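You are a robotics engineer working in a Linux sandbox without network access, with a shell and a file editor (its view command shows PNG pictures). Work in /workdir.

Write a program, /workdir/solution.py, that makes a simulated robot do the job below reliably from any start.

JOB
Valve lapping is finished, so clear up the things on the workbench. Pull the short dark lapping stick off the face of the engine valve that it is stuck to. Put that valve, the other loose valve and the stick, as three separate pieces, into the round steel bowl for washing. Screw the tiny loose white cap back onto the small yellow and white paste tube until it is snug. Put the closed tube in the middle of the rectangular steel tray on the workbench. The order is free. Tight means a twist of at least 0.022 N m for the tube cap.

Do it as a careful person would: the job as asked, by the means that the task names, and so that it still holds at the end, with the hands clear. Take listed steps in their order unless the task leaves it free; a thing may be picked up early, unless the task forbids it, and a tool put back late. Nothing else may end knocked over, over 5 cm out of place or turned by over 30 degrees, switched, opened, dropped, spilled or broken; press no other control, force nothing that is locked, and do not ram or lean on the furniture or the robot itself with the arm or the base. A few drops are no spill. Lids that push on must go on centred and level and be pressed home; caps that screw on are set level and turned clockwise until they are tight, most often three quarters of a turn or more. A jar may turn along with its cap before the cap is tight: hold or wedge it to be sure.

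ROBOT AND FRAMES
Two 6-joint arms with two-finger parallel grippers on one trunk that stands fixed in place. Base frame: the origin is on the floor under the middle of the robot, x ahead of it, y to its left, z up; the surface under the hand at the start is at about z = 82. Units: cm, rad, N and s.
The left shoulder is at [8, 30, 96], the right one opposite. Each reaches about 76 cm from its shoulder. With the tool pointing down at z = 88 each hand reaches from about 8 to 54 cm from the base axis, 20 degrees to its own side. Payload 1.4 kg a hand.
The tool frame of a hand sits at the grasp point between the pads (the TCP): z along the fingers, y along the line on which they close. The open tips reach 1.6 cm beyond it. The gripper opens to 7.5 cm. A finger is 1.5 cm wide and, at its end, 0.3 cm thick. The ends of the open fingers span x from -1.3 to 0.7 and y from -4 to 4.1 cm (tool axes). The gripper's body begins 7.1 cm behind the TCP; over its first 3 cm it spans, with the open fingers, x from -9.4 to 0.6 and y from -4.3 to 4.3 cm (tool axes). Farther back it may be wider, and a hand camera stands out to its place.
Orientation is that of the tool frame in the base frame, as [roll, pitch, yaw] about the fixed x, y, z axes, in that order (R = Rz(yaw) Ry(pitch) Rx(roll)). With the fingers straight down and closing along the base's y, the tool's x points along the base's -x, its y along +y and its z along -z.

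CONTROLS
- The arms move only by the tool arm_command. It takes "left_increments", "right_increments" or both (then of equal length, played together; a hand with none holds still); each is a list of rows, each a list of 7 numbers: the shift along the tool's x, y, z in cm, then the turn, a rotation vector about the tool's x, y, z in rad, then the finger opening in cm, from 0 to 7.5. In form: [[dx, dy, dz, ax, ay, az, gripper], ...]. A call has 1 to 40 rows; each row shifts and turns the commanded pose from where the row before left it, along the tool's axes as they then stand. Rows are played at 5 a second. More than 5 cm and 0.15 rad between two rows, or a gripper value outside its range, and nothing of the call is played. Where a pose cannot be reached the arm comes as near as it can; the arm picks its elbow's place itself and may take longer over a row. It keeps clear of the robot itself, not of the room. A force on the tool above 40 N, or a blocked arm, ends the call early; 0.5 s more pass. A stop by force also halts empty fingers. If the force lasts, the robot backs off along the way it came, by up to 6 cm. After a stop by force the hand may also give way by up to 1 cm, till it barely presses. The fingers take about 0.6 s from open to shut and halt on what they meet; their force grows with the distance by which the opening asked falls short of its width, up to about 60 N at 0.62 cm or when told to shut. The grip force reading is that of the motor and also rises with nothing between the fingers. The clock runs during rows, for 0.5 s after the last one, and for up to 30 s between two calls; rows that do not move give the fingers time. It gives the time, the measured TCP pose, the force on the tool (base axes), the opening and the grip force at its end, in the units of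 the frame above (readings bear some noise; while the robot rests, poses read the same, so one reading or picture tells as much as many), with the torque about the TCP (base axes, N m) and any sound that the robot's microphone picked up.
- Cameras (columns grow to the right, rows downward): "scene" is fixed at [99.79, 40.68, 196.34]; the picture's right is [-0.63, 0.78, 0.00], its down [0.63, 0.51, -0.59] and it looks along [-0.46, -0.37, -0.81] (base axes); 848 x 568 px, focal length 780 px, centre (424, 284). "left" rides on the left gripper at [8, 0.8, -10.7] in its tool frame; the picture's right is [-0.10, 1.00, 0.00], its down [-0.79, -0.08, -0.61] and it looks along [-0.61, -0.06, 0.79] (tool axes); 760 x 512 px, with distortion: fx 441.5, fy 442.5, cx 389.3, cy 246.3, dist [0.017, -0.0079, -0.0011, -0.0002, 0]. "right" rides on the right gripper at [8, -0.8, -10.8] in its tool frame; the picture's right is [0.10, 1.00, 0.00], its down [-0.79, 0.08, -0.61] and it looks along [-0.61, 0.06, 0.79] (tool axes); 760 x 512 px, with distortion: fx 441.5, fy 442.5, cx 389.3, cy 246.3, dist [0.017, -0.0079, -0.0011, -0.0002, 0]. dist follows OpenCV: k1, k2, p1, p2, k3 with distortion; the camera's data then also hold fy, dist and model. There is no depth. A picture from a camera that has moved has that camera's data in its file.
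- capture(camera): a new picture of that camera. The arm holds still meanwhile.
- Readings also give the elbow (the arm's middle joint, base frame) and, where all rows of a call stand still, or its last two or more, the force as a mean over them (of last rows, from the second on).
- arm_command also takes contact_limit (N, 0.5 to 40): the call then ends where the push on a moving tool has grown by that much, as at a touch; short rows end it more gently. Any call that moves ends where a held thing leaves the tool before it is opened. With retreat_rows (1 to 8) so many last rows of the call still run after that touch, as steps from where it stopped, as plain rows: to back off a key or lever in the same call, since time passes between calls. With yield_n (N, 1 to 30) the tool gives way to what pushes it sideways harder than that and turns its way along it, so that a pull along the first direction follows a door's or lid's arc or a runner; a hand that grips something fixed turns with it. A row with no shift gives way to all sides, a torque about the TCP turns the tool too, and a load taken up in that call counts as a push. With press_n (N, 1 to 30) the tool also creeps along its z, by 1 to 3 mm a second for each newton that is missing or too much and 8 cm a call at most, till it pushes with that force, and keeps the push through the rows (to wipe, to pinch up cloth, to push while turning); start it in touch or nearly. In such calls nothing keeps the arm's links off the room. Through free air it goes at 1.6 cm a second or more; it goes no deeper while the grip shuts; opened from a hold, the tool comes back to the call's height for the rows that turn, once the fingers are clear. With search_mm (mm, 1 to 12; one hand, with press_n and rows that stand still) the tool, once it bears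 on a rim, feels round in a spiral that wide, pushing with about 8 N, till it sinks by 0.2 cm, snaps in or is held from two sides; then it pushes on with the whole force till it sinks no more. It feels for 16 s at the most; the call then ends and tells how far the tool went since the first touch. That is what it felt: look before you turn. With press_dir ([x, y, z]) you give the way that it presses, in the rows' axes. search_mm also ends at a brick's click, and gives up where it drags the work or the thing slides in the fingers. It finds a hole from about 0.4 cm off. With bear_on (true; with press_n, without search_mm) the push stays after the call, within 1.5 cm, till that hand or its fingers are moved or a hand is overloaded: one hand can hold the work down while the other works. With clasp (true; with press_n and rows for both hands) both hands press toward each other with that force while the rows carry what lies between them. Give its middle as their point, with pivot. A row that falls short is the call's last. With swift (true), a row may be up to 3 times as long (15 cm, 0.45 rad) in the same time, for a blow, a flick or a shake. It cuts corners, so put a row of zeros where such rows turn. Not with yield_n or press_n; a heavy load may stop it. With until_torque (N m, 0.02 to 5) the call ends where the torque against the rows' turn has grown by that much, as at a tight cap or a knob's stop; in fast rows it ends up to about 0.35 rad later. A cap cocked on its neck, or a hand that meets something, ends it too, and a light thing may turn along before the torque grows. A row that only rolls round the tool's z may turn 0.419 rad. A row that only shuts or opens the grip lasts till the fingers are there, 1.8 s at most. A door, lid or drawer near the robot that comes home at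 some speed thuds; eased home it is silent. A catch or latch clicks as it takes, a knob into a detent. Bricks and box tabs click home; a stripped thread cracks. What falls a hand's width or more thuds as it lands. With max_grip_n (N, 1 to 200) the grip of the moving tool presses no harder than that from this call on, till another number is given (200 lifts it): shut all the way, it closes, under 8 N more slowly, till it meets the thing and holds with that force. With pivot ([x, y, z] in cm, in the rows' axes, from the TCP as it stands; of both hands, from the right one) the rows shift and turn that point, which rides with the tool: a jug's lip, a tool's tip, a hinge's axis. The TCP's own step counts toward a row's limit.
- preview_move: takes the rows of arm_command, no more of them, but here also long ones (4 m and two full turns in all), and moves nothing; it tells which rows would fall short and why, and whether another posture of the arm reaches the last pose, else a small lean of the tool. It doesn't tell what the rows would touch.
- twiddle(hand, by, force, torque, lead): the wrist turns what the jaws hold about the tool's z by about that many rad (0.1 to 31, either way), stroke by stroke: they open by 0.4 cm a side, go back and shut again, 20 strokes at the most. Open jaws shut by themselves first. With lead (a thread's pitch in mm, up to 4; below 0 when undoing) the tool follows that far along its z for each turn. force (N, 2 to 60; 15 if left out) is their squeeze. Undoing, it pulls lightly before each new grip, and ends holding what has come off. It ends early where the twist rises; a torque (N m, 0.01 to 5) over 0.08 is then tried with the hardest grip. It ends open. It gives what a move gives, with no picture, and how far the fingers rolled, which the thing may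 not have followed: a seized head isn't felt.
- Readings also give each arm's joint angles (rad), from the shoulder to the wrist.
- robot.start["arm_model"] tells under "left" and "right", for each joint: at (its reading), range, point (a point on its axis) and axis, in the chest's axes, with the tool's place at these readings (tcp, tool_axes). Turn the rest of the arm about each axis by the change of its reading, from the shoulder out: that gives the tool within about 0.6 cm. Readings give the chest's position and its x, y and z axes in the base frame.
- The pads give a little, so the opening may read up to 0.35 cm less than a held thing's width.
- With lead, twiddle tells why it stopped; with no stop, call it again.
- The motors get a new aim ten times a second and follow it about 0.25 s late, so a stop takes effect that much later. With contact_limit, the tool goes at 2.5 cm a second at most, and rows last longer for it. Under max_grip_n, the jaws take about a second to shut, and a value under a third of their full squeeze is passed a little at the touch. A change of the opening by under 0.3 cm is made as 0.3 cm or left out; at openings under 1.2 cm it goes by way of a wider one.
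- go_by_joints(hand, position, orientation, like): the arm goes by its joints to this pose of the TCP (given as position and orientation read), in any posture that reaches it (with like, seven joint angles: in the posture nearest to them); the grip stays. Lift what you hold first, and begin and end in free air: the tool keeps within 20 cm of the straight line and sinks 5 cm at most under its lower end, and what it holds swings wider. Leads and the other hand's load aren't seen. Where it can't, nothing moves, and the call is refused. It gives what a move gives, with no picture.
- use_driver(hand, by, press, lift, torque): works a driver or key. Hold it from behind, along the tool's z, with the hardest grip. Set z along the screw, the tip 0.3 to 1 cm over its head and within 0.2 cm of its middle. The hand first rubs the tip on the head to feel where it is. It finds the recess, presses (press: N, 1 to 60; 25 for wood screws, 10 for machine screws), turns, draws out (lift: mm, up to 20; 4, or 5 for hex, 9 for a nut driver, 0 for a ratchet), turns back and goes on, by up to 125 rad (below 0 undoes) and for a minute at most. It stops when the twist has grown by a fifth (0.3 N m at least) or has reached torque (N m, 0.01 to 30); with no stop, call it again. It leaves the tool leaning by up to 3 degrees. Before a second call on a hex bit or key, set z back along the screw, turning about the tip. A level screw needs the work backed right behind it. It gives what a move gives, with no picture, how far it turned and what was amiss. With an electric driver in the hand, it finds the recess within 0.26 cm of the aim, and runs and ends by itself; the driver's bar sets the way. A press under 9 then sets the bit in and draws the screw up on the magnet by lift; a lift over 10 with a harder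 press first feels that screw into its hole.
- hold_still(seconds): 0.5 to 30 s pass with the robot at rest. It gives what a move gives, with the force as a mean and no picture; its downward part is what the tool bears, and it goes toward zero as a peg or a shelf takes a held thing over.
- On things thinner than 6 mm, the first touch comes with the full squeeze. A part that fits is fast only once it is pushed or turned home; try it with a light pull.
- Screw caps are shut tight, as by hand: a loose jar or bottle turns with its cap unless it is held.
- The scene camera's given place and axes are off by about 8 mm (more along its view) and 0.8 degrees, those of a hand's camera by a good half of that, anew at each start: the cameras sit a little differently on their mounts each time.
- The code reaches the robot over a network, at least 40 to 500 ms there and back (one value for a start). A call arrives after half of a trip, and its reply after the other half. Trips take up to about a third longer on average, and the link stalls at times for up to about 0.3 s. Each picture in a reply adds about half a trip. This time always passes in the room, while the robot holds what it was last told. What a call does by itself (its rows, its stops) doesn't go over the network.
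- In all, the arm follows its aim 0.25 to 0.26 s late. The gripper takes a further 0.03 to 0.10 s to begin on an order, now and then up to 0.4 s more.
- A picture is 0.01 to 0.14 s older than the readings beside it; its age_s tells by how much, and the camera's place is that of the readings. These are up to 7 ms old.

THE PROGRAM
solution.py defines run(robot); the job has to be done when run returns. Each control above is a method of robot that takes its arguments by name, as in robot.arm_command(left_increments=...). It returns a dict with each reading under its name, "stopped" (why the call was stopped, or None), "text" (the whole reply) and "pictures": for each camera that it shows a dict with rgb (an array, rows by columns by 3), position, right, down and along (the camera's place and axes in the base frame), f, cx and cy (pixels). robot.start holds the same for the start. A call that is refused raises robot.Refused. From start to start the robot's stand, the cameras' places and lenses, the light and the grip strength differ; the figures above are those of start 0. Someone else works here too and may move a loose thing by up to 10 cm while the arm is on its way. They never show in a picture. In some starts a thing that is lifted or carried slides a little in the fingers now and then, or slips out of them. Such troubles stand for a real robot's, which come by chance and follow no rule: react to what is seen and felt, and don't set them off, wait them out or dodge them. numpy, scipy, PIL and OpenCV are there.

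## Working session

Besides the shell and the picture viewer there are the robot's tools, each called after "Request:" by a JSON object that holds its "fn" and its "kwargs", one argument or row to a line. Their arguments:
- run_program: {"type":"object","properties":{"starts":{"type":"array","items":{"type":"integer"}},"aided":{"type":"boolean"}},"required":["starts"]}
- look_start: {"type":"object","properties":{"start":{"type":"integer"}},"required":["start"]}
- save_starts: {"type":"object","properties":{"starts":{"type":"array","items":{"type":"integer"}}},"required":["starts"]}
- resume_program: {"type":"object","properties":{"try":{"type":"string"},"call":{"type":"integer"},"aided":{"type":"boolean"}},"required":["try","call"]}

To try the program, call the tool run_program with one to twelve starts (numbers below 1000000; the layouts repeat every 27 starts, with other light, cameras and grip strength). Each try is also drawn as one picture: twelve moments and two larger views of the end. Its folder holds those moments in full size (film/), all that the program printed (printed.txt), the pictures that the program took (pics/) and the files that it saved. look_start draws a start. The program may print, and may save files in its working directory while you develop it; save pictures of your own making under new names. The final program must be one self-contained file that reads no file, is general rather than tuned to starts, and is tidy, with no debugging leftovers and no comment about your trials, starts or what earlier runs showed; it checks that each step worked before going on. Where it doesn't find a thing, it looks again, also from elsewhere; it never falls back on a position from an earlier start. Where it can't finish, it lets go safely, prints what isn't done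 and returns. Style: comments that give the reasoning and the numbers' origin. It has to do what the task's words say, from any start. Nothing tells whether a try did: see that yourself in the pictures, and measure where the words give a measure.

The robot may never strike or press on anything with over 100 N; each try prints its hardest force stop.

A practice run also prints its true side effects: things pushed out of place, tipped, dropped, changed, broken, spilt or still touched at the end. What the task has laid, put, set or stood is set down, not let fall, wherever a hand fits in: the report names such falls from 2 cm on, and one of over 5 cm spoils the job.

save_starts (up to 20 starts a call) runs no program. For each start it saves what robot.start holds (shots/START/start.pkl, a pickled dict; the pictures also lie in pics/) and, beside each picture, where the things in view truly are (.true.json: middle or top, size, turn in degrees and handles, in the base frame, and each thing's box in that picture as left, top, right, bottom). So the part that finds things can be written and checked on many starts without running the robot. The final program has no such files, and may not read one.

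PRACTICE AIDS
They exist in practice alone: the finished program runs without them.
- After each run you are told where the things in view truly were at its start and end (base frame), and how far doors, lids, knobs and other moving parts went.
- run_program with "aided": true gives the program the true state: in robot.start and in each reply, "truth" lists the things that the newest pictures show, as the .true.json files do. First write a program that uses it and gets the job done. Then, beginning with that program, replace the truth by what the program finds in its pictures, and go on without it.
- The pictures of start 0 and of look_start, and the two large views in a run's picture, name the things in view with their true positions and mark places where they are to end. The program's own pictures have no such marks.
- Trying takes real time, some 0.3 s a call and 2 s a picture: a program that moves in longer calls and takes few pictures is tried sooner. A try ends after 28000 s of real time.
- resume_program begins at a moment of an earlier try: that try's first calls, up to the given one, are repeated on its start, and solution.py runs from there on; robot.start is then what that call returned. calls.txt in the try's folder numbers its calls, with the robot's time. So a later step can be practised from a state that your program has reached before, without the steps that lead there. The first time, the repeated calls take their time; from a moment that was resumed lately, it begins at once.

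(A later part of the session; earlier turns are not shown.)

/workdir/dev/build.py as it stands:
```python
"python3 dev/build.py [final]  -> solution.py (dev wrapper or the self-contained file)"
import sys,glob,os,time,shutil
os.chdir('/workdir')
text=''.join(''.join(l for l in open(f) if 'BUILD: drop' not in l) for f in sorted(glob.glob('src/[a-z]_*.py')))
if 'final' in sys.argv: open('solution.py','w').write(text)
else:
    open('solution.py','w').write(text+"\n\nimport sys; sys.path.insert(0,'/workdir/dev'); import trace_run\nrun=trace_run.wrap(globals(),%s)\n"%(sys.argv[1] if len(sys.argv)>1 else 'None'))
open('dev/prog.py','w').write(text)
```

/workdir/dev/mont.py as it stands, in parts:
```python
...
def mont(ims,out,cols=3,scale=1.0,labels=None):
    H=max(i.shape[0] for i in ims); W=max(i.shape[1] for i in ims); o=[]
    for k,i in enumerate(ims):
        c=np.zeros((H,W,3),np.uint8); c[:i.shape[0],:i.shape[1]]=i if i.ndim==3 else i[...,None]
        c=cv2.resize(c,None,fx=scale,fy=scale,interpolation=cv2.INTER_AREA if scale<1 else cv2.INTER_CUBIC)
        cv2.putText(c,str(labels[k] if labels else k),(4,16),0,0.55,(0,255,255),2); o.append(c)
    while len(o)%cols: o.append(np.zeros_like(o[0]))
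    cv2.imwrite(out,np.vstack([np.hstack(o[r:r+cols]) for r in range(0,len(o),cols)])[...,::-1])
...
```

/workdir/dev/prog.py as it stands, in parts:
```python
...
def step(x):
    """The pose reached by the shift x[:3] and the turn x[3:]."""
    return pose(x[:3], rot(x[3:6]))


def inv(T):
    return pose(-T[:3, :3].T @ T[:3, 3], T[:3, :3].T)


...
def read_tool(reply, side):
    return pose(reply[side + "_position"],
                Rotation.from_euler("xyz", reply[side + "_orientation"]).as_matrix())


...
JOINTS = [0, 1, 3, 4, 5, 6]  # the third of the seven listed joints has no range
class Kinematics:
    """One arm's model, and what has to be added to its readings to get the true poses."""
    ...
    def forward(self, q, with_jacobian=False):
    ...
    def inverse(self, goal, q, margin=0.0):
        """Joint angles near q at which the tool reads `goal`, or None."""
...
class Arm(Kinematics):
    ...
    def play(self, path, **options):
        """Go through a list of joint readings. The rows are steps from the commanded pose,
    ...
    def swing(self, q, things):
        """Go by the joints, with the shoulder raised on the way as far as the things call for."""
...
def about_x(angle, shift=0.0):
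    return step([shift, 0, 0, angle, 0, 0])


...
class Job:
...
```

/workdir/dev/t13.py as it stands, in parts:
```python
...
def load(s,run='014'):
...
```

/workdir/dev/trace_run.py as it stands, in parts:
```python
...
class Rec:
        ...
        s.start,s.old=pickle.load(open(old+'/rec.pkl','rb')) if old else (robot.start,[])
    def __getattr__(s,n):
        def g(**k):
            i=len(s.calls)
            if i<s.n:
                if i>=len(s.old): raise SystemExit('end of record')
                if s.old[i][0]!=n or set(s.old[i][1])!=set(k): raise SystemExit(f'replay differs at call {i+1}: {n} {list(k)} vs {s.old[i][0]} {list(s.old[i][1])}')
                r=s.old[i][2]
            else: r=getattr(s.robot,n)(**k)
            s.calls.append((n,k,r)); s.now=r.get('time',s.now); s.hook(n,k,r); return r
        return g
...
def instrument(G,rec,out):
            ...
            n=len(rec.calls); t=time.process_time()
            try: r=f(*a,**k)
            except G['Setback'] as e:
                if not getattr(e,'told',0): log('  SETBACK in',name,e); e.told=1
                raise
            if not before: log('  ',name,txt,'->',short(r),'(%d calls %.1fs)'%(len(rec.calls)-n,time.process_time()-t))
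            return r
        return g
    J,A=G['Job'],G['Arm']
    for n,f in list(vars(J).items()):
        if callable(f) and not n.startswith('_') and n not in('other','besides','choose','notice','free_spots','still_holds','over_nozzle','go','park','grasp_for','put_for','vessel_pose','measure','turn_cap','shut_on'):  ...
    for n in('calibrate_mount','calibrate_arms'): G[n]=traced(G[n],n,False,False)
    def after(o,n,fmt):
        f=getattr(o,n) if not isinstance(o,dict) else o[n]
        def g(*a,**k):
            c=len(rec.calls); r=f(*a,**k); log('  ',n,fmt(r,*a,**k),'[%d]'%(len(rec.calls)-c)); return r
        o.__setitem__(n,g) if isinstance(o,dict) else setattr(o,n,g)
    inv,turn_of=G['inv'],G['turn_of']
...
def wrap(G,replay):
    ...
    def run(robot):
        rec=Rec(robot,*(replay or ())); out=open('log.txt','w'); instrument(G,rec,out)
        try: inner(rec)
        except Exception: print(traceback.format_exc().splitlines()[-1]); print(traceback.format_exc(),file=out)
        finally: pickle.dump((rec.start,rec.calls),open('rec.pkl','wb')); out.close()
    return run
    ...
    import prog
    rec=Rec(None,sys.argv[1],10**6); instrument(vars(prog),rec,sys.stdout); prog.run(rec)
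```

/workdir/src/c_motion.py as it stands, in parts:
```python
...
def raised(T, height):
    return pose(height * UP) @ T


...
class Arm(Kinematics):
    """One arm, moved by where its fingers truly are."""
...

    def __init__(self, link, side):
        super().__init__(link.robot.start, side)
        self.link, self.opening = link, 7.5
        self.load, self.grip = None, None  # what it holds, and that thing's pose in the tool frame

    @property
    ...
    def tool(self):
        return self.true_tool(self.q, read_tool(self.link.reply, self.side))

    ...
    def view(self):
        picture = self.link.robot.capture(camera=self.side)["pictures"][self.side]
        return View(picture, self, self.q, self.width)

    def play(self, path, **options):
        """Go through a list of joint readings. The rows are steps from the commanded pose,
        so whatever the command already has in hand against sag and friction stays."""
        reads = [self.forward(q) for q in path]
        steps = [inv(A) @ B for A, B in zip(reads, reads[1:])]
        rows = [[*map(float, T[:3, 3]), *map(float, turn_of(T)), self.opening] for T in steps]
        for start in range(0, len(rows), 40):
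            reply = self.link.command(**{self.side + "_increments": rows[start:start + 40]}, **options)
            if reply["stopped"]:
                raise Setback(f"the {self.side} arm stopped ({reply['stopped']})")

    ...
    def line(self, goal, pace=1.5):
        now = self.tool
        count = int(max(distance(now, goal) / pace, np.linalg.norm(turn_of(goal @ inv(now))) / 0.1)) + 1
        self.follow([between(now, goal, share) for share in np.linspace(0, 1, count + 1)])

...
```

View /workdir/runs/015_start5/film.png

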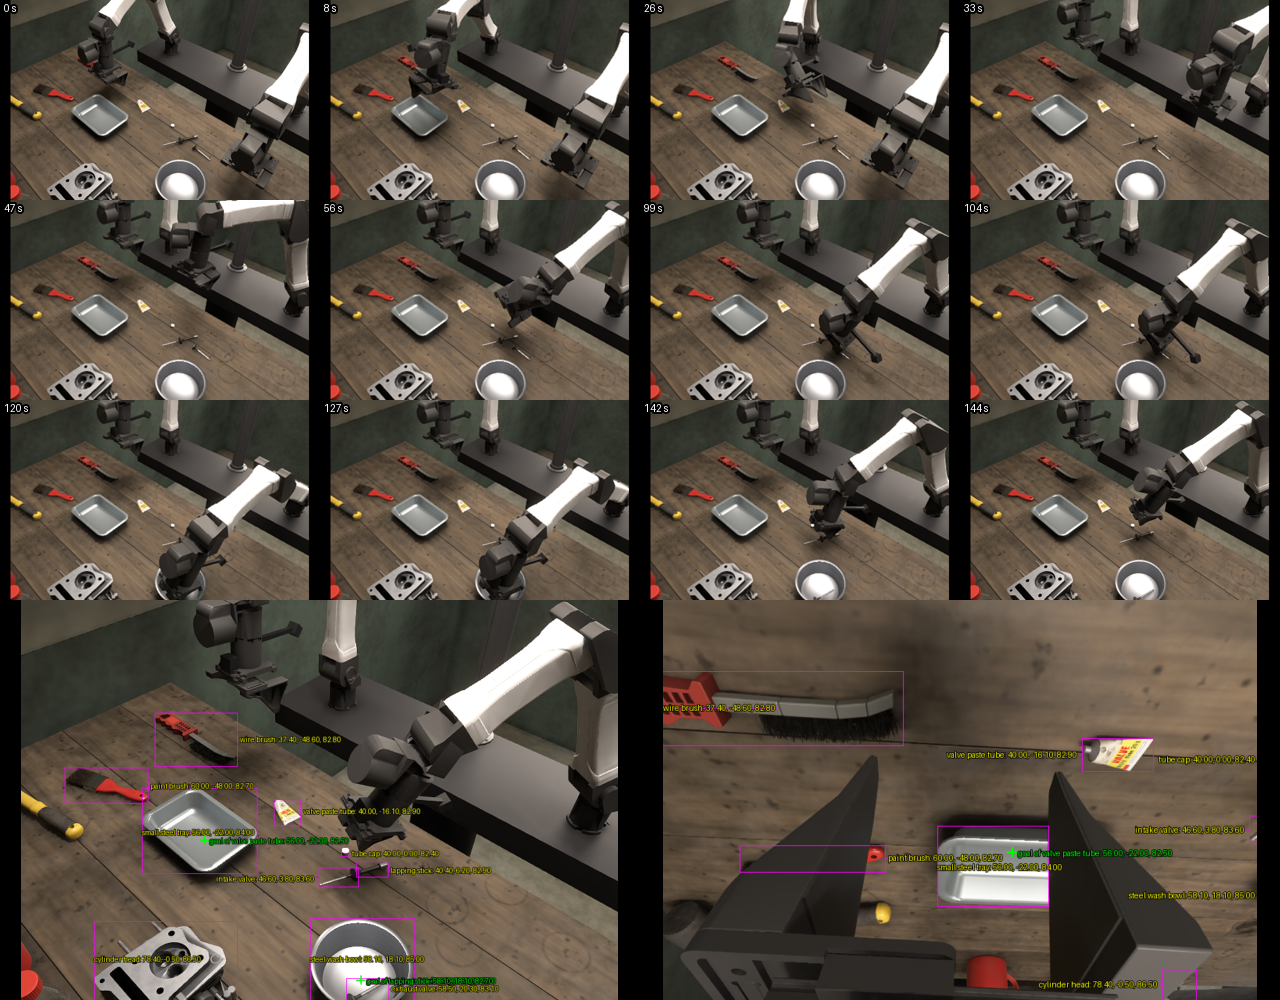

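```bash
cd /workdir; cat > dev/pics.py <<'E'
"python3 dev/pics.py RUN first last [cols scale]: montage of the pictures of calls first..last"
import sys,pickle; sys.path.insert(0,'/workdir/dev'); from mont import mont
st,c=pickle.load(open(sys.argv[1]+'/rec.pkl','rb')); a,b=int(sys.argv[2]),int(sys.argv[3])
P=[(i+1,k['camera'],r['pictures'][k['camera']]['rgb']) for i,(n,k,r) in enumerate(c) if n=='capture' and a<=i+1<=b]
mont([p[2] for p in P],'/workdir/dev/o.png',int(sys.argv[4]) if len(sys.argv)>4 else 3,float(sys.argv[5]) if len(sys.argv)>5 else .6,[f'{p[0]} {p[1]}' for p in P])
E
cat > dev/calls.py <<'E'
"python3 dev/calls.py RUN first last: readings"
import sys,pickle,numpy as np
np.set_printoptions(precision=2,suppress=True,linewidth=200)
st,c=pickle.load(open(sys.argv[1]+'/rec.pkl','rb'))
for i in range(int(sys.argv[2])-1,min(len(c),int(sys.argv[3]))):
    n,k,r=c[i]
    if n=='capture': print(i+1,'pic',k['camera'],[(t['name'],t['centre'],t.get('tilt')) for t in r.get('truth',[]) if any(w in t['name'] for w in sys.argv[4:])]); continue
    h='left' if 'left_increments' in k else 'right'; rows=np.array(k[h+'_increments'])
    print(i+1,r['time'],h[0],len(rows),rows[:,:3].sum(0),np.degrees(rows[:,3:6].sum(0)).round(1),'->',r[h+'_position'],r[h+'_orientation'],'F',r[h+'_wrist_force'],'w',r[h+'_width'],r[h+'_grasp_force'],r.get('heard',''),r['stopped'] or '')
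E
python3 dev/calls.py runs/015_start5 30 68 valve stick | cut -c1-200; python3 dev/pics.py runs/015_start5 27 68
```

```text
30 96.3 l 1 [ 0.33 -0.48  0.25] [ 0.9  0.3 -0.6] -> [43.17, 13.83, 85.03] [3.107, 0.344, 1.497] F [1.8, 0.3, 1.4] w 2.43 0.0  
31 97.8 l 3 [ 0.56 -0.2   1.09] [ 0.2  0.1 -0.4] -> [42.88, 14.03, 83.8] [3.114, 0.342, 1.501] F [0.0, 0.2, 1.7] w 2.43 0.1  
32 98.7 l 1 [-0.03  0.14  0.  ] [-0.1 -0.  -0.2] -> [42.89, 14.06, 83.8] [3.115, 0.342, 1.503] F [-2.1, 0.8, 2.3] w 2.43 0.0  
33 99.6 l 1 [-0.06  0.13  0.01] [-0.1 -0.  -0. ] -> [42.89, 14.04, 83.78] [3.12, 0.34, 1.505] F [-7.4, 1.6, 0.9] w 2.43 0.0  
34 100.5 l 1 [-0.05  0.13 -0.02] [-0.4 -0.2  0.1] -> [42.93, 14.12, 83.83] [3.12, 0.34, 1.506] F [-4.7, 1.8, 1.3] w 2.43 0.0  
35 101.3 l 1 [-0.11  0.09  0.06] [-0.3 -0.2  0.1] -> [43.24, 13.84, 83.89] [3.107, 0.346, 1.503] F [3.5, -1.4, 1.3] w 2.43 0.0  
36 102.2 l 1 [ 0.15 -0.23  0.02] [ 0.4  0.2 -0. ] -> [43.3, 13.95, 83.83] [3.105, 0.346, 1.505] F [2.3, -1.2, 1.6] w 2.43 0.2  
37 103.2 l 1 [ 0.03 -0.28 -0.  ] [0.5 0.2 0.1] -> [43.26, 13.9, 83.82] [3.106, 0.346, 1.504] F [1.4, -0.1, 1.8] w 2.43 0.1  
38 104.1 l 1 [ 0.08 -0.25 -0.03] [0.4 0.2 0. ] -> [43.27, 13.93, 83.83] [3.107, 0.345, 1.501] F [5.4, -1.7, 2.0] w 2.43 0.1  
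39 105.0 l 1 [ 0.05 -0.25 -0.01] [ 0.3  0.1 -0.2] -> [43.18, 13.82, 83.85] [3.105, 0.346, 1.5] F [4.2, -0.7, 2.8] w 2.43 0.2  
40 pic left [('intake valve', [46.9, 5.4, 83.5], 95), ('exhaust valve', [42.9, 15.2, 82.6], 83), ('lapping stick', [40.9, 8.2, 82.9], 95), ('valve paste tube', [40.0, -16.1, 82.9], 87)]
41 107.5 l 2 [0. 0. 0.] [0. 0. 0.] -> [43.02, 13.87, 83.82] [3.112, 0.349, 1.499] F [2.6, -1.0, 2.4] w 0.38 35.4  
42 109.0 l 4 [-0.83  0.07 -2.36] [0. 0. 0.] -> [41.98, 14.29, 84.98] [-3.119, 0.331, 1.516] F [0.0, 0.6, -2.2] w 0.38 35.1  
43 114.0 l 20 [-5.19 18.21 -5.06] [-31.7   0.5 -72.7] -> [59.45, 19.45, 94.07] [3.129, 0.433, 2.869] F [-7.1, 0.4, -2.2] w 0.38 34.8  
44 pic left [('intake valve', [46.9, 5.4, 83.5], 95), ('exhaust valve', [58.5, 19.6, 92.7], 79), ('lapping stick', [40.9, 8.2, 82.9], 95), ('valve paste tube', [40.0, -16.1, 82.9], 87)]
45 116.7 l 6 [3.55 0.45 7.98] [-0.9  1.5 -0.8] -> [59.56, 20.2, 85.3] [3.115, 0.405, 2.89] F [-3.7, 1.1, 1.2] w 0.38 34.0  
46 117.7 l 2 [ 0.27 -0.2   0.92] [ 0.4 -0.1  0.3] -> [59.6, 20.2, 84.59] [3.122, 0.401, 2.892] F [-6.3, 1.2, 1.1] w 0.38 33.8  
47 118.7 l 1 [ 0.03 -0.19  0.26] [ 0.1 -0.3  0.4] -> [59.71, 19.96, 84.65] [3.121, 0.409, 2.885] F [1.6, -0.1, 1.0] w 0.38 34.4  
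48 119.6 l 1 [0.2  0.01 0.25] [-0.   0.1  0.1] -> [59.87, 20.05, 84.6] [3.12, 0.414, 2.887] F [2.4, 0.4, 3.3] w 0.38 34.2  
49 120.5 l 1 [ 0.3  -0.11  0.15] [0.1 0.4 0.2] -> [59.86, 19.93, 84.58] [3.119, 0.415, 2.883] F [5.5, -1.2, 5.2] w 0.38 33.8  
50 121.4 l 1 [0.32 0.   0.12] [ 0.   0.5 -0. ] -> [59.83, 19.94, 84.55] [3.119, 0.419, 2.883] F [-2.7, -0.3, 3.5] w 0.38 34.5  
51 122.3 l 1 [0.28 0.   0.11] [ 0.   0.7 -0. ] -> [59.84, 19.97, 84.57] [3.119, 0.42, 2.883] F [7.2, -1.9, 5.1] w 0.38 34.4  
52 123.2 l 1 [ 0.29 -0.03  0.12] [ 0.   0.8 -0. ] -> [59.81, 19.95, 84.53] [3.119, 0.418, 2.883] F [-4.9, 0.0, 3.1] w 0.38 34.5  
53 124.1 l 1 [ 0.25 -0.    0.1 ] [ 0.   0.7 -0. ] -> [59.81, 19.93, 84.53] [3.119, 0.418, 2.883] F [-0.4, -0.5, 3.6] w 0.38 34.3  
54 124.9 l 1 [0.25 0.02 0.09] [ 0.   0.7 -0. ] -> [59.72, 20.07, 84.42] [3.122, 0.407, 2.885] F [-11.5, 2.6, 2.6] w 0.38 34.4  
55 126.0 l 2 [0. 0. 0.] [0. 0. 0.] -> [59.49, 20.0, 84.21] [3.123, 0.398, 2.885] F [0.3, -0.2, 3.7] w 1.6 0.1  
56 127.3 l 3 [-0.76  0.07 -1.45] [-0.1 -0.5  0. ] -> [58.89, 20.16, 84.26] [3.121, 0.363, 2.885] F [-12.1, 2.3, -1.6] w 1.6 0.0  
57 129.2 l 6 [-3.83  0.25 -7.54] [-0.  -2.5 -0. ] -> [59.58, 20.01, 92.56] [3.119, 0.396, 2.883] F [-7.3, 1.6, -2.2] w 1.6 0.0  
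58 132.5 l 13 [ 13.97 -18.19  -1.97] [5.  1.8 9.6] -> [41.06, 7.87, 87.82] [3.129, 0.345, 2.697] F [4.9, -1.6, 0.4] w 2.58 0.0  
59 pic left [('intake valve', [46.9, 5.4, 83.5], 95), ('exhaust valve', [58.5, 20.3, 83.1], 83), ('lapping stick', [40.9, 8.2, 82.9], 95), ('valve paste tube', [40.0, -16.1, 82.9], 87)]
60 134.3 l 2 [ 0.88 -0.15  2.52] [ 0.7 -0.9  1.4] -> [41.26, 7.46, 86.1] [3.134, 0.385, 2.677] F [0.0, 0.0, 1.8] w 2.58 0.1  
61 135.2 l 1 [0.66 0.15 0.76] [0.  1.4 0.4] -> [40.94, 7.81, 85.08] [3.131, 0.361, 2.674] F [1.7, -0.2, 1.7] w 2.58 0.1  
62 136.3 l 2 [ 0.29 -0.04  1.1 ] [0.1 0.  0.2] -> [40.95, 7.76, 84.04] [3.134, 0.361, 2.67] F [0.9, -1.1, 2.3] w 2.58 0.1  
63 137.2 l 1 [-0.06  0.01  0.12] [-0.1 -0.  -0. ] -> [40.88, 7.65, 83.94] [3.133, 0.36, 2.667] F [-4.0, 3.8, 2.6] w 2.58 0.0  
64 138.1 l 1 [-0.1   0.14  0.03] [-0.1 -0.1 -0.2] -> [40.94, 7.76, 83.97] [3.133, 0.358, 2.669] F [-3.4, 2.8, 3.0] w 2.58 0.1  
65 pic left [('intake valve', [46.9, 5.4, 83.5], 95), ('exhaust valve', [58.5, 20.3, 83.1], 83), ('lapping stick', [40.9, 8.2, 82.9], 95), ('valve paste tube', [40.0, -16.1, 82.9], 87)]
66 140.5 l 2 [0. 0. 0.] [0. 0. 0.] -> [41.04, 7.73, 83.97] [3.128, 0.356, 2.665] F [-4.7, 2.8, 2.1] w 0.68 46.1  
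67 142.0 l 4 [-0.87  0.07 -2.35] [-0.  0.  0.] -> [40.69, 8.03, 85.0] [3.124, 0.328, 2.665] F [-0.6, -0.3, -2.5] w 0.68 46.4  
68 144.3 l 15 [ 1.74 -7.09 -1.  ] [ 37.   -9.7 -39.8] -> [41.05, 4.63, 88.95] [-2.894, 0.496, 2.876] F [-0.1, -0.5, -0.3] w 0.0 43.8  stopped in row 6 (left hand): the held thing left the tool; the co
```

View /workdir/dev/o.png

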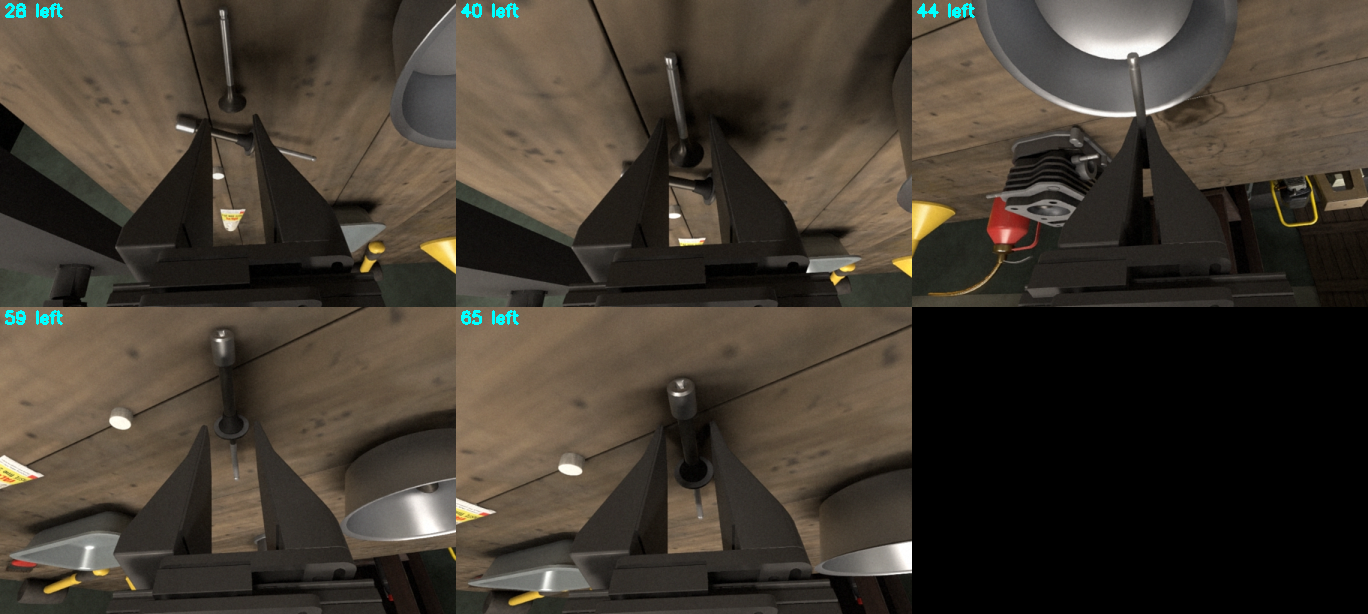

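```bash
cd /workdir; cat > dev/t25.py <<'E'
import sys,pickle; sys.path.insert(0,'/workdir/dev')
from prog import *
np.set_printoptions(precision=1,suppress=True,linewidth=200,sign=' ')
st,c=pickle.load(open(sys.argv[1]+'/rec.pkl','rb')); h='left'; K=Kinematics(st,h); aim=read_tool(st,h); q=np.array(st[h+'_joint angles'])[JOINTS]; qa=K.inverse(aim,q); qm=qa
for i,(n,k,r) in enumerate(c):
    if n!='arm_command' or h+'_increments' not in k: continue
    for row in k[h+'_increments']: aim=aim@step(row[:6])
    q=np.array(r[h+'_joint angles'])[JOINTS]; a=K.inverse(aim,q); m=K.inverse(read_tool(r,h),q)
    print('%3d'%(i+1),'dcmd',' '.join('%5.0f'%x for x in 1000*(a-qa)),'| dq',' '.join('%5.0f'%x for x in 1000*(m-qm)),'| cmd-q',' '.join('%5.1f'%x for x in 1000*(a-m))); qa,qm=a,m
E
python3 dev/t25.py runs/015_start5
```

```text
 14 dcmd   304  -469   173   206    31   302 | dq   301  -450   157   206    27   295 | cmd-q   2.8 -18.8  15.9   0.4   4.1   7.3
 16 dcmd    51   724  -856   -68   106 -1494 | dq    52   689  -823   -71   108 -1483 | cmd-q   1.3  16.1 -16.9   3.2   1.6  -4.0
 18 dcmd   400  -412   550  -134  -154    91 | dq   399  -386   532  -130  -150    89 | cmd-q   2.4 -10.4   1.0  -0.7  -2.4  -1.2
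 20 dcmd    55    78  -193   301    48  1753 | dq    57    62  -186   296    44  1745 | cmd-q   0.5   5.7  -6.2   4.3   1.8   6.5
 22 dcmd   -53   115    -6  -145   -47  1058 | dq   -47   118   -21  -134   -38  1059 | cmd-q  -6.5   2.5   9.2  -6.8  -6.4   5.7
 24 dcmd  -304  -251   665  -818  -652 -1196 | dq  -306  -239   670  -818  -649 -1189 | cmd-q  -4.5  -9.7   4.3  -6.7  -9.2  -1.4
 26 dcmd  -458  -261  -155   854   656  -523 | dq  -459  -267  -140   843   646  -523 | cmd-q  -2.7  -4.3 -10.4   4.5   1.4  -1.6
 27 dcmd   381   478  -212  -307  -295 -1223 | dq   373   464  -216  -292  -288 -1218 | cmd-q   4.6   9.5  -6.7  -9.8  -5.7  -6.6
 29 dcmd    14    58    75  -132   -12    -4 | dq    15    53    69  -140   -11    -8 | cmd-q   2.7  14.2  -0.7  -2.0  -6.9  -3.1
 30 dcmd    -2     3     9     7    -1     3 | dq     1     5     5     2    -1     1 | cmd-q  -0.2  12.1   2.7   2.3  -7.2  -1.3
 31 dcmd    -2    16    27   -38    -0     2 | dq    -2    12    33   -39    -0    -0 | cmd-q  -0.7  15.6  -3.2   3.1  -7.3   1.5
 32 dcmd    -1     4    -6     1    -0     3 | dq    -1     1    -1     1    -0     1 | cmd-q  -0.5  18.9  -8.6   3.0  -7.4   3.3
 33 dcmd     0     3    -6     0    -0     2 | dq     1     5    -7     7     1     1 | cmd-q  -0.9  17.5  -7.2  -4.0  -8.1   4.0
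 34 dcmd    -0    -1     1    -7    -1     1 | dq    -2    -0    -1     2    -0    -1 | cmd-q   0.9  16.5  -4.4 -13.2  -8.6   6.1
 35 dcmd     2    -1     3    -9    -0     2 | dq     3     1    -3   -13    -1     5 | cmd-q  -0.2  14.3   1.7  -9.6  -7.7   3.5
 36 dcmd    -1    -2     6     4     1    -3 | dq    -3    -0     3    -4     1    -0 | cmd-q   1.6  12.3   4.9  -1.5  -7.5   1.1
 37 dcmd     2    -2     3     8     0    -3 | dq     1     0    -0     1    -0     0 | cmd-q   1.9   9.9   8.2   6.0  -6.9  -1.5
 38 dcmd     0    -2     3     7     1    -3 | dq    -1     1    -3     4     0    -4 | cmd-q   2.8   6.3  14.1   9.6  -6.5   0.1
 39 dcmd     1    -4     6     4     0     2 | dq     3    -4     5    -5     0     3 | cmd-q   0.5   6.5  14.5  18.0  -6.1  -1.4
 41 dcmd     0    -0     0    -0     0    -0 | dq    -2    -0     2     6    -6    -5 | cmd-q   2.4   6.8  12.9  12.4  -0.5   3.4
 42 dcmd    -1   -35   -54    88    -0    -1 | dq     1   -13   -33    98     2     0 | cmd-q   1.1 -14.9  -7.7   2.7  -2.5   2.6
 43 dcmd  -189   522 -1195   353   311  1172 | dq  -184   489 -1180   345   300  1166 | cmd-q  -4.0  18.0 -22.8  11.2   8.1   8.9
 45 dcmd    -8   -40   420  -355    14     6 | dq    -8   -37   415  -352    21    11 | cmd-q  -3.2  14.8 -17.5   8.0   0.8   4.3
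 46 dcmd     2     9    21   -31    -7    -4 | dq    -2    12     5   -12    -7    -0 | cmd-q   0.6  12.2  -1.6 -10.8   0.7   0.7
 47 dcmd     4    -2    15   -18     0    -4 | dq     4    -2     4    -9    -1    -3 | cmd-q   0.5  12.6   9.4 -19.6   1.5  -0.5
 48 dcmd    -0     0    11    -9     1    -1 | dq    -2     2    -0    -7     1     0 | cmd-q   2.3  11.3  20.6 -21.9   1.4  -1.7
 49 dcmd     2    -1    11    -2    -0    -1 | dq     2    -1     2    -3     0    -1 | cmd-q   1.7  10.7  29.3 -21.4   1.0  -1.6
 50 dcmd    -1    -1     9     0    -0     0 | dq    -0    -7    16   -12    -0    -0 | cmd-q   1.4  17.1  22.9  -8.8   1.1  -1.3
 51 dcmd    -0     6    -5    12     0     0 | dq    -1    -1     2    -2    -0    -1 | cmd-q   1.6  24.2  15.6   4.8   1.5  -0.6
 52 dcmd     0     7    -7    13     0     1 | dq     1     1    -1     2     0     0 | cmd-q   1.3  29.8  10.2  16.1   1.5  -0.2
 53 dcmd    -0     6    -5    11     0     0 | dq     0     0    -0     0     0     0 | cmd-q   0.7  35.1   5.2  27.2   1.3  -0.2
 54 dcmd    -1     5    -5    11    -0     0 | dq    -3     9   -16    17    -3    -1 | cmd-q   3.0  31.2  15.8  20.9   3.9   0.9
 55 dcmd    -0     0    -0     0    -0     0 | dq     2     1     4     4     0     2 | cmd-q   0.9  30.1  11.3  17.4   3.5  -0.7
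 56 dcmd     0   -10   -45    46     2    -1 | dq     1    12   -31    54     4    -0 | cmd-q   0.6   8.7  -3.0   9.6   1.1  -0.9
 57 dcmd    -1    75  -473   355    -3    -1 | dq     0    95  -511   383    -1    -1 | cmd-q  -0.8 -12.2  35.2 -18.3  -0.6  -0.9
 58 dcmd   390  -646  1265  -582    61   194 | dq   384  -642  1294  -596    60   186 | cmd-q   4.8 -15.5   6.8  -3.8  -0.2   7.2
 60 dcmd     2    25    79  -121    -9   -24 | dq     5     4    74  -119    -6   -16 | cmd-q   1.5   5.7  11.2  -5.7  -3.8  -1.3
 61 dcmd    -3    21     5    -2    -4    -9 | dq    -3    18    12    -6    -2    -5 | cmd-q   1.1   8.8   3.6  -1.5  -5.9  -5.4
 62 dcmd    -0    22    15   -38    -2    -4 | dq    -1    18    18   -37    -5    -4 | cmd-q   1.6  13.6   0.3  -2.7  -3.3  -4.7
 63 dcmd     0     5    -3    -1     2     1 | dq     4     3     0    -2     1     1 | cmd-q  -1.6  15.9  -3.5  -2.1  -1.9  -4.7
 64 dcmd    -3     2    -4     1     1    -0 | dq    -3     1    -3     4    -1    -1 | cmd-q  -1.6  17.5  -4.5  -5.5   0.1  -3.7
 66 dcmd     0    -0    -0     0     0     0 | dq     1     5    -8     6     4    -3 | cmd-q  -2.7  12.3   3.9 -11.1  -3.7  -1.1
 67 dcmd    -1   -39   -48    88    -0    -1 | dq    -1   -10   -34    72     1    -0 | cmd-q  -2.6 -16.5 -11.0   4.3  -5.1  -2.0
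 68 dcmd   -63  -147   484  -774  -613   713 | dq   -12  -140   102  -178  -149   168 | cmd-q -52.9 -23.7 371.6 -591.8 -469.2 542.5
```

```bash
cd /workdir; cat > solution.py <<'E'
import sys,pickle; sys.path.insert(0,'/workdir/dev')
from prog import *
def run(robot):
    j=Job(robot); out={}
    for arm,q in((j.left,[.55,.42,1.6,1.1,1.57,0]),(j.right,[.1,.85,1.0,.9,1.4,.8])):
        q=np.array(q); arm.swing(q,{}); log=[]; size=np.array([1.5,4,4,3,2,2])*1e-3; c=q.copy()
        for d in [1]*10+[-1]*14+[1]*12+[-5]*3+[5]*3+[-14,14,-14,14,0,0]:
            arm.play([c,c+d*size]); c=c+d*size; log.append(np.r_[c-q,arm.inverse(read_tool(j.link.reply,arm.side),arm.q)-q])
        out[arm.side]=np.array(log); arm.swing(arm.PARKED,{})
    pickle.dump(out,open('fr.pkl','wb'))
E
```

```text
(no output)
```

Request:
{"fn": "run_program", "kwargs": {
  "starts": [5,3],
  "aided": true
}}

```text
start 5: the program crashed; ended at 40 s after 44 calls; force stops 0; side effects: none; picture: runs/016_start5/film.png
truly, at the start (base frame, cm): intake valve middle [46.9, 5.4, 83.5], turned -90.0 degrees; steel wash bowl middle [58.0, 18.0, 85.0], turned -90.0 degrees; exhaust valve middle [42.9, 15.2, 82.6], turned 148.0 degrees; lapping stick middle [40.9, 8.2, 82.9], turned -90.0 degrees; valve paste tube middle [40.0, -16.1, 82.9], turned 90.0 degrees; small steel tray middle [56.0, -22.0, 84.0], turned -90.0 degrees; wire brush middle [37.4, -48.6, 82.8], turned -90.0 degrees; paint brush middle [60.0, -48.0, 82.7], turned -70.0 degrees; tube cap middle [40.0, 0.0, 82.4], turned -90.0 degrees; cotton rag middle [62.8, 57.6, 82.1], its own corners [[52.0, 68.3, 82.2], [52.1, 46.7, 82.2], [73.9, 46.8, 82.1], [73.5, 68.8, 82.2]], 98% lying open
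truly, at the end (base frame, cm): intake valve middle [46.9, 5.4, 83.5], turned -90.0 degrees; steel wash bowl middle [58.0, 18.0, 85.0], turned -90.0 degrees; exhaust valve middle [42.9, 15.2, 82.6], turned 148.0 degrees; lapping stick middle [40.9, 8.2, 82.9], turned -90.0 degrees; valve paste tube middle [40.0, -16.1, 82.9], turned 90.0 degrees; small steel tray middle [56.0, -22.0, 84.0], turned -90.0 degrees; tube cap middle [40.0, 0.0, 82.4], turned -90.0 degrees; wire brush middle [37.4, -48.6, 82.8], turned -90.0 degrees; paint brush middle [60.0, -48.0, 82.7], turned -70.0 degrees
Traceback (most recent call last):
  File "/workdir/dev/prog.py", line 699, in command
    self.reply = self.robot.arm_command(**arguments)
                 ~~~~~~~~~~~~~~~~~~~~~~^^^^^^^^^^^^^
Refused: row 1 steps farther than a row can; nothing moved

The above exception was the direct cause of the following exception:

Traceback (most recent call last):
  File "solution.py", line 8, in run
    arm.play([c,c+d*size]); c=c+d*size; log.append(np.r_[c-q,arm.inverse(read_tool(j.link.reply,arm.side),arm.q)-q])
    ~~~~~~~~^^^^^^^^^^^^^^
  File "/workdir/dev/prog.py", line 795, in play
    reply = self.link.command(**{self.side + "_increments": rows[start:start + 40]}, **options)
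  File "/workdir/dev/prog.py", line 701, in command
    raise Setback(f"a move was refused ({refusal})") from refusal
prog.Setback: a move was refused (row 1 steps farther than a row can; nothing moved)

start 3: the program crashed; ended at 43 s after 44 calls; force stops 0; side effects: none; picture: runs/016_start3/film.png
truly, at the start (base frame, cm): intake valve middle [46.9, 10.4, 83.5], turned -90.0 degrees; steel wash bowl middle [58.0, 23.0, 85.0], turned -90.0 degrees; exhaust valve middle [42.9, 20.2, 82.6], turned 148.0 degrees; lapping stick middle [40.9, 13.2, 82.9], turned -90.0 degrees; valve paste tube middle [40.0, -11.1, 82.9], turned 90.0 degrees; small steel tray middle [56.0, -17.0, 84.0], turned -90.0 degrees; wire brush middle [37.4, -43.6, 82.8], turned -90.0 degrees; paint brush middle [60.0, -43.0, 82.7], turned -70.0 degrees; tube cap middle [40.0, 5.0, 82.4], turned -90.0 degrees; cotton rag middle [62.8, 62.6, 82.1], its own corners [[52.0, 73.3, 82.2], [52.1, 51.7, 82.2], [73.9, 51.8, 82.1], [73.5, 73.8, 82.2]], 98% lying open
truly, at the end (base frame, cm): intake valve middle [46.9, 10.4, 83.5], turned -90.0 degrees; steel wash bowl middle [58.0, 23.0, 85.0], turned -90.0 degrees; exhaust valve middle [42.9, 20.2, 82.6], turned 148.0 degrees; lapping stick middle [40.9, 13.2, 82.9], turned -90.0 degrees; valve paste tube middle [40.0, -11.1, 82.9], turned 90.0 degrees; small steel tray middle [56.0, -17.0, 84.0], turned -90.0 degrees; tube cap middle [40.0, 5.0, 82.4], turned -90.0 degrees; wire brush middle [37.4, -43.6, 82.8], turned -90.0 degrees; paint brush middle [60.0, -43.0, 82.7], turned -70.0 degrees
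Traceback (most recent call last):
  File "/workdir/dev/prog.py", line 699, in command
    self.reply = self.robot.arm_command(**arguments)
                 ~~~~~~~~~~~~~~~~~~~~~~^^^^^^^^^^^^^
Refused: row 1 steps farther than a row can; nothing moved

The above exception was the direct cause of the following exception:

Traceback (most recent call last):
  File "solution.py", line 8, in run
    arm.play([c,c+d*size]); c=c+d*size; log.append(np.r_[c-q,arm.inverse(read_tool(j.link.reply,arm.side),arm.q)-q])
    ~~~~~~~~^^^^^^^^^^^^^^
  File "/workdir/dev/prog.py", line 795, in play
    reply = self.link.command(**{self.side + "_increments": rows[start:start + 40]}, **options)
  File "/workdir/dev/prog.py", line 701, in command
    raise Setback(f"a move was refused ({refusal})") from refusal
prog.Setback: a move was refused (row 1 steps farther than a row can; nothing moved)
```

```bash
cd /workdir; sed -i 's/arm.play(\[c,c+d\*size\])/arm.play(np.linspace(c,c+d*size,2+abs(d)\/\/7))/' solution.py; grep -n linspace solution.py | cut -c1-90
```

```text
8:            arm.play(np.linspace(c,c+d*size,2+abs(d)//7)); c=c+d*size; log.append(np.r_[
```

Request:
{"fn": "run_program", "kwargs": {
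  "starts": [3],
  "aided": true
}}

```text
start 3: the program ran to its end; ended at 108 s after 100 calls; force stops 0; side effects: none; picture: runs/017_start3/film.png
truly, at the start (base frame, cm): intake valve middle [46.9, 10.4, 83.5], turned -90.0 degrees; steel wash bowl middle [58.0, 23.0, 85.0], turned -90.0 degrees; exhaust valve middle [42.9, 20.2, 82.6], turned 148.0 degrees; lapping stick middle [40.9, 13.2, 82.9], turned -90.0 degrees; valve paste tube middle [40.0, -11.1, 82.9], turned 90.0 degrees; small steel tray middle [56.0, -17.0, 84.0], turned -90.0 degrees; wire brush middle [37.4, -43.6, 82.8], turned -90.0 degrees; paint brush middle [60.0, -43.0, 82.7], turned -70.0 degrees; tube cap middle [40.0, 5.0, 82.4], turned -90.0 degrees; cotton rag middle [62.8, 62.6, 82.1], its own corners [[52.0, 73.3, 82.2], [52.1, 51.7, 82.2], [73.9, 51.8, 82.1], [73.5, 73.8, 82.2]], 98% lying open
truly, at the end (base frame, cm): intake valve middle [46.9, 10.4, 83.5], turned -90.0 degrees; steel wash bowl middle [58.0, 23.0, 85.0], turned -90.0 degrees; exhaust valve middle [42.9, 20.2, 82.6], turned 148.0 degrees; lapping stick middle [40.9, 13.2, 82.9], turned -90.0 degrees; valve paste tube middle [40.0, -11.1, 82.9], turned 90.0 degrees; small steel tray middle [56.0, -17.0, 84.0], turned -90.0 degrees; wire brush middle [37.4, -43.6, 82.8], turned -90.0 degrees; tube cap middle [40.0, 5.0, 82.4], turned -90.0 degrees; paint brush middle [60.0, -43.0, 82.7], turned -70.0 degrees
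```

```bash
cd /workdir; cat > dev/t26.py <<'E'
import pickle,numpy as np,cv2,sys
sys.path.insert(0,'dev'); from mont import mont
d=pickle.load(open(sys.argv[1]+'/fr.pkl','rb')); ims=[]
for h,L in d.items():
    for j in range(6):
        im=np.full((260,260,3),255,np.uint8); s=np.abs(L[:,j]).max()*1.3; P=np.c_[130+L[:,j]/s*130,130-L[:,6+j]/s*130].astype(int)
        cv2.line(im,(0,260),(260,0),(200,200,200))
        for k,(a,b) in enumerate(zip(P,P[1:])): col=(255,0,0) if k<36 else (0,0,255) if k<42 else (0,160,0); cv2.line(im,tuple(a),tuple(b),col); cv2.circle(im,tuple(b),2,col,-1)
        cv2.putText(im,'%s +-%.0f mrad'%(h,s*1000),(60,250),0,.45,(0,0,0)); ims.append(im)
    print(h,'lag big moves',np.round(1000*(L[-6:,:6]-L[-6:,6:]).T,1).tolist())
mont(ims,'dev/o.png',6)
E
python3 dev/t26.py runs/017_start3
```

```text
left lag big moves [[-2.4, 3.0, -1.5, 6.5, 5.8, 5.8], [-12.1, 9.5, -19.7, 2.0, 2.2, 2.2], [-8.3, -4.7, 0.3, 8.5, 8.1, 8.1], [0.6, 8.4, -7.2, 6.8, 6.9, 6.9], [-3.7, 5.2, -4.0, 7.1, 7.1, 7.1], [-3.7, 3.8, -6.8, 5.3, 4.6, 4.6]]
right lag big moves [[-7.2, 5.1, -6.1, 5.1, 4.6, 4.6], [-22.1, 14.9, -15.0, 8.7, 7.6, 8.0], [-0.8, -6.5, -9.0, 9.0, 8.6, 7.4], [-5.0, 10.4, 7.3, 3.9, 2.7, 3.4], [-8.9, 6.7, -9.6, 6.8, 6.6, 6.6], [-8.6, 5.0, -4.5, 5.2, 4.5, 4.5]]
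```

View /workdir/dev/o.png

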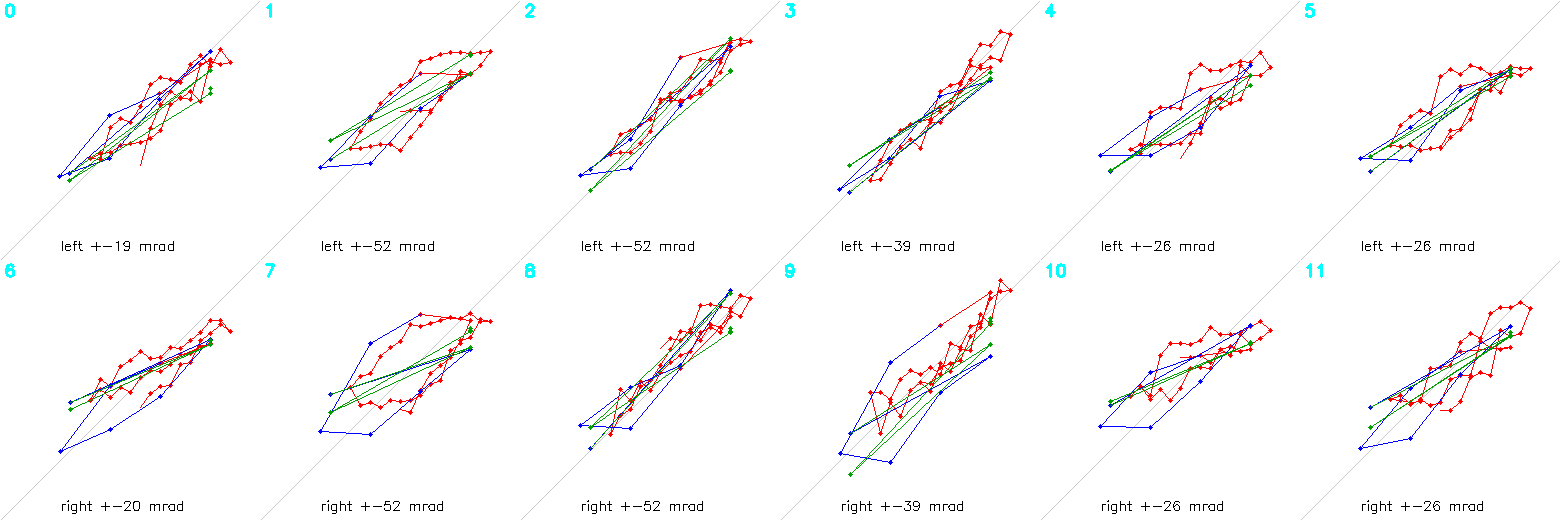

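```bash
cd /workdir
python3 - <<'E'
p='/workdir/dev/trace_run.py'; s=open(p).read()
s=s.replace("            i=len(s.calls)\n","            i=len(s.calls); s.keep()\n")
s=s.replace("    def __getattr__(s,n):","""    job=None
    def keep(s):
        j=s.job; nm=lambda x:None if x is None else x.name
        s.__dict__.setdefault('states',{})[len(s.calls)]=j and dict(known={k.name:T for k,T in j.known.items()},arms=[{k:(nm(v) if k=='load' else np.copy(v) if isinstance(v,np.ndarray) else v) for k,v in vars(a).items() if k!='link'} for a in j.arms])
    def __getattr__(s,n):""")
s=s.replace("    J,A=G['Job'],G['Arm']\n","    J,A=G['Job'],G['Arm']; init=J.__init__\n    def init2(j,robot): init(j,robot); rec.job=j\n    J.__init__=init2\n")
s=s.replace("finally: pickle.dump((rec.start,rec.calls),open('rec.pkl','wb'));","finally: pickle.dump((rec.start,rec.calls),open('rec.pkl','wb')); rec.keep(); pickle.dump(rec.states,open('states.pkl','wb'));")
s=s.replace("instrument(vars(prog),rec,sys.stdout); prog.run(rec)","instrument(vars(prog),rec,sys.stdout)\n    try: prog.run(rec)\n    finally: os.path.exists(sys.argv[1]+'/states.pkl') or pickle.dump(rec.states,open(sys.argv[1]+'/states.pkl','wb'))")
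open(p,'w').write(s)
E
cat > dev/exp.py <<'E'
import sys,pickle,traceback; sys.path.insert(0,'/workdir/dev')
import prog,trace_run; from prog import *
SHAPES={s.name:s for s in vars(prog).values() if isinstance(s,(Rod,Vessel))}
def restore(job,run,n):
    st=pickle.load(open(f'/workdir/runs/{run}/states.pkl','rb'))[n]; job.known={SHAPES[k]:T for k,T in st['known'].items()}
    for a,d in zip(job.arms,st['arms']): vars(a).update(d); a.load=SHAPES.get(d['load'])
def offline(run,n,live=None):
    "a Job in the state before call n+1 of a run; its robot replays the record, or is live"
    rec=trace_run.Rec(live,f'/workdir/runs/{run}',n if live else 10**6); rec.calls=list(rec.old[:n]); rec.hook=lambda *a:None
    job=Job(rec); rec.job=job; restore(job,run,n); job.link.reply=[r for c,k,r in rec.calls if c!='capture'][-1]
    return job,rec
def resume(run,n,f):
    def go(robot):
        job,rec=offline(run,n,robot); out=open('log.txt','w'); trace_run.instrument(vars(prog),rec,out)
        try: f(job)
        except Exception: print(traceback.format_exc().splitlines()[-1]); print(traceback.format_exc(),file=out)
        finally: pickle.dump((rec.start,rec.calls),open('rec.pkl','wb')); rec.keep(); pickle.dump(rec.states,open('states.pkl','wb')); out.close()
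    return go
E
python3 dev/trace_run.py runs/015_start5 2>&1 | tail -1 | cut -c1-100; ls runs/015_start5/states.pkl
python3 - <<'E'
p='/workdir/src/c_motion.py'; s=open(p).read()
s=s.replace('''        reads = [self.forward(q) for q in path]
        steps =''','''        reads = [self.forward(path[0] + self.lead)]
        for q, change in zip(path[1:], np.diff(path, axis=0)):
            self.lead = self.lead + np.clip(np.sign(change) * self.SLACK - self.lead, -1.5 * abs(change), 1.5 * abs(change))
            reads.append(self.forward(q + self.lead))
        steps =''')
s=s.replace('''
    def __init__(self, link, side):''','''    SLACK = np.array([3, 12, 2, 3, 4, 4]) * 1e-3  # by how much friction makes each joint trail, measured

    def __init__(self, link, side):''')
s=s.replace("self.link, self.opening = link, 7.5\n","self.link, self.opening = link, 7.5\n        self.lead = np.zeros(6)  # how far the command has been put ahead to make up for that\n")
open(p,'w').write(s)
E
python3 dev/build.py; cat > solution.py <<'E'
import sys; sys.path.insert(0,'/workdir/dev')
from exp import *
def f(job):
    L=job.left; L.view()
    for i in range(3): job.link.robot.hold_still(seconds=1.5); L.view()
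    for i in range(6): L.line(raised(L.tool,0.8),0.4); L.view()
    for i in range(4): L.line(L.tool@L.grip@about_x(-.2)@inv(L.grip),0.8); L.view()
run=resume('015_start5',67,f)
E
```

```text
prog.Setback: the left arm stopped (stopped in row 6 (left hand): the held thing left the tool; the 
runs/015_start5/states.pkl
```

Request:
{"fn": "resume_program", "kwargs": {
  "try": "015_start5",
  "call": 67,
  "aided": true
}}

```text
start 5: the program ran to its end; ended at 153 s after 10 calls; force stops 0; side effects: lapping stick was let fall 2 cm into its place; picture: runs/018_start5/film.png
truly, at the start (base frame, cm): intake valve middle [46.9, 5.4, 83.5], turned -90.0 degrees; steel wash bowl middle [58.0, 18.0, 85.0], turned -90.0 degrees; exhaust valve middle [42.9, 15.2, 82.6], turned 148.0 degrees; lapping stick middle [40.9, 8.2, 82.9], turned -90.0 degrees; valve paste tube middle [40.0, -16.1, 82.9], turned 90.0 degrees; small steel tray middle [56.0, -22.0, 84.0], turned -90.0 degrees; wire brush middle [37.4, -48.6, 82.8], turned -90.0 degrees; paint brush middle [60.0, -48.0, 82.7], turned -70.0 degrees; tube cap middle [40.0, 0.0, 82.4], turned -90.0 degrees; cotton rag middle [62.8, 57.6, 82.1], its own corners [[52.0, 68.3, 82.2], [52.1, 46.7, 82.2], [73.9, 46.8, 82.1], [73.5, 68.8, 82.2]], 98% lying open
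truly, at the end (base frame, cm): intake valve middle [46.2, 5.9, 83.6], turned -104.0 degrees; steel wash bowl middle [58.1, 18.1, 85.0], turned -91.0 degrees; exhaust valve middle [58.5, 20.3, 83.1], turned -125.0 degrees; lapping stick middle [40.3, 9.0, 82.9], turned -104.0 degrees; valve paste tube middle [40.0, -16.1, 82.9], turned 90.0 degrees; small steel tray middle [56.0, -22.0, 84.0], turned -90.0 degrees; tube cap middle [40.0, 0.0, 82.4], turned -90.0 degrees; wire brush middle [37.4, -48.6, 82.8], turned -90.0 degrees; paint brush middle [60.0, -48.0, 82.7], turned -70.0 degrees; cylinder head middle [78.4, -0.5, 86.5], turned 180.0 degrees
prog.Setback: the left arm stopped (stopped in row 2 (left hand): the held thing left the tool; the commanded pose is now the measured one)
```

```bash
cd /workdir; cat runs/018_start5/calls.txt | tail -12; python3 - <<'E'
import re
s=open('/workdir/dev/calls.py').read()
s=s.replace("    h='left' if","    if n!='arm_command': print(i+1,n,r['time'],r['left_width'],r['left_grasp_force'],r['stopped']); continue\n    h='left' if")
open('/workdir/dev/calls.py','w').write(s)
E
python3 dev/calls.py runs/018_start5 67 80 intake stick | cut -c1-200; python3 dev/pics.py runs/018_start5 68 80 3 0.6
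```

```text
66 140.5 s arm_command
67 142.0 s arm_command
68 142.2 s capture
69 144.5 s hold_still
70 144.7 s capture
71 147.0 s hold_still
72 147.1 s capture
73 149.4 s hold_still
74 149.6 s capture
75 150.8 s arm_command
76 151.0 s capture
77 153.0 s arm_command
67 142.0 l 4 [-0.87  0.07 -2.35] [-0.  0.  0.] -> [40.69, 8.03, 85.0] [3.124, 0.328, 2.665] F [-0.6, -0.3, -2.5] w 0.68 46.4  
68 pic left [('intake valve', [46.6, 5.6, 84.3], 94), ('lapping stick', [40.5, 8.5, 83.9], 94)]
69 hold_still 144.5 0.68 46.4 None
70 pic left [('intake valve', [46.6, 5.6, 84.4], 94), ('lapping stick', [40.5, 8.5, 83.9], 94)]
71 hold_still 147.0 0.68 46.1 None
72 pic left [('intake valve', [46.6, 5.6, 84.4], 94), ('lapping stick', [40.5, 8.5, 83.9], 94)]
73 hold_still 149.4 0.68 46.6 None
74 pic left [('intake valve', [46.6, 5.6, 84.4], 94), ('lapping stick', [40.6, 8.4, 83.9], 94)]
75 150.8 l 2 [-0.53  0.04 -1.21] [ 0.1 -0.6 -0. ] -> [40.84, 8.0, 86.3] [3.126, 0.337, 2.667] F [-0.5, 0.7, -2.5] w 0.68 46.6  
76 pic left [('intake valve', [46.7, 5.5, 85.7], 94), ('lapping stick', [40.6, 8.4, 85.2], 94)]
77 153.0 l 2 [-0.26  0.04 -0.76] [-0. -0.  0.] -> [40.89, 7.96, 87.41] [3.128, 0.34, 2.665] F [0.1, -0.3, 0.0] w 0.0 43.7  stopped in row 2 (left hand): the held thing left the tool; the commanded pos
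```

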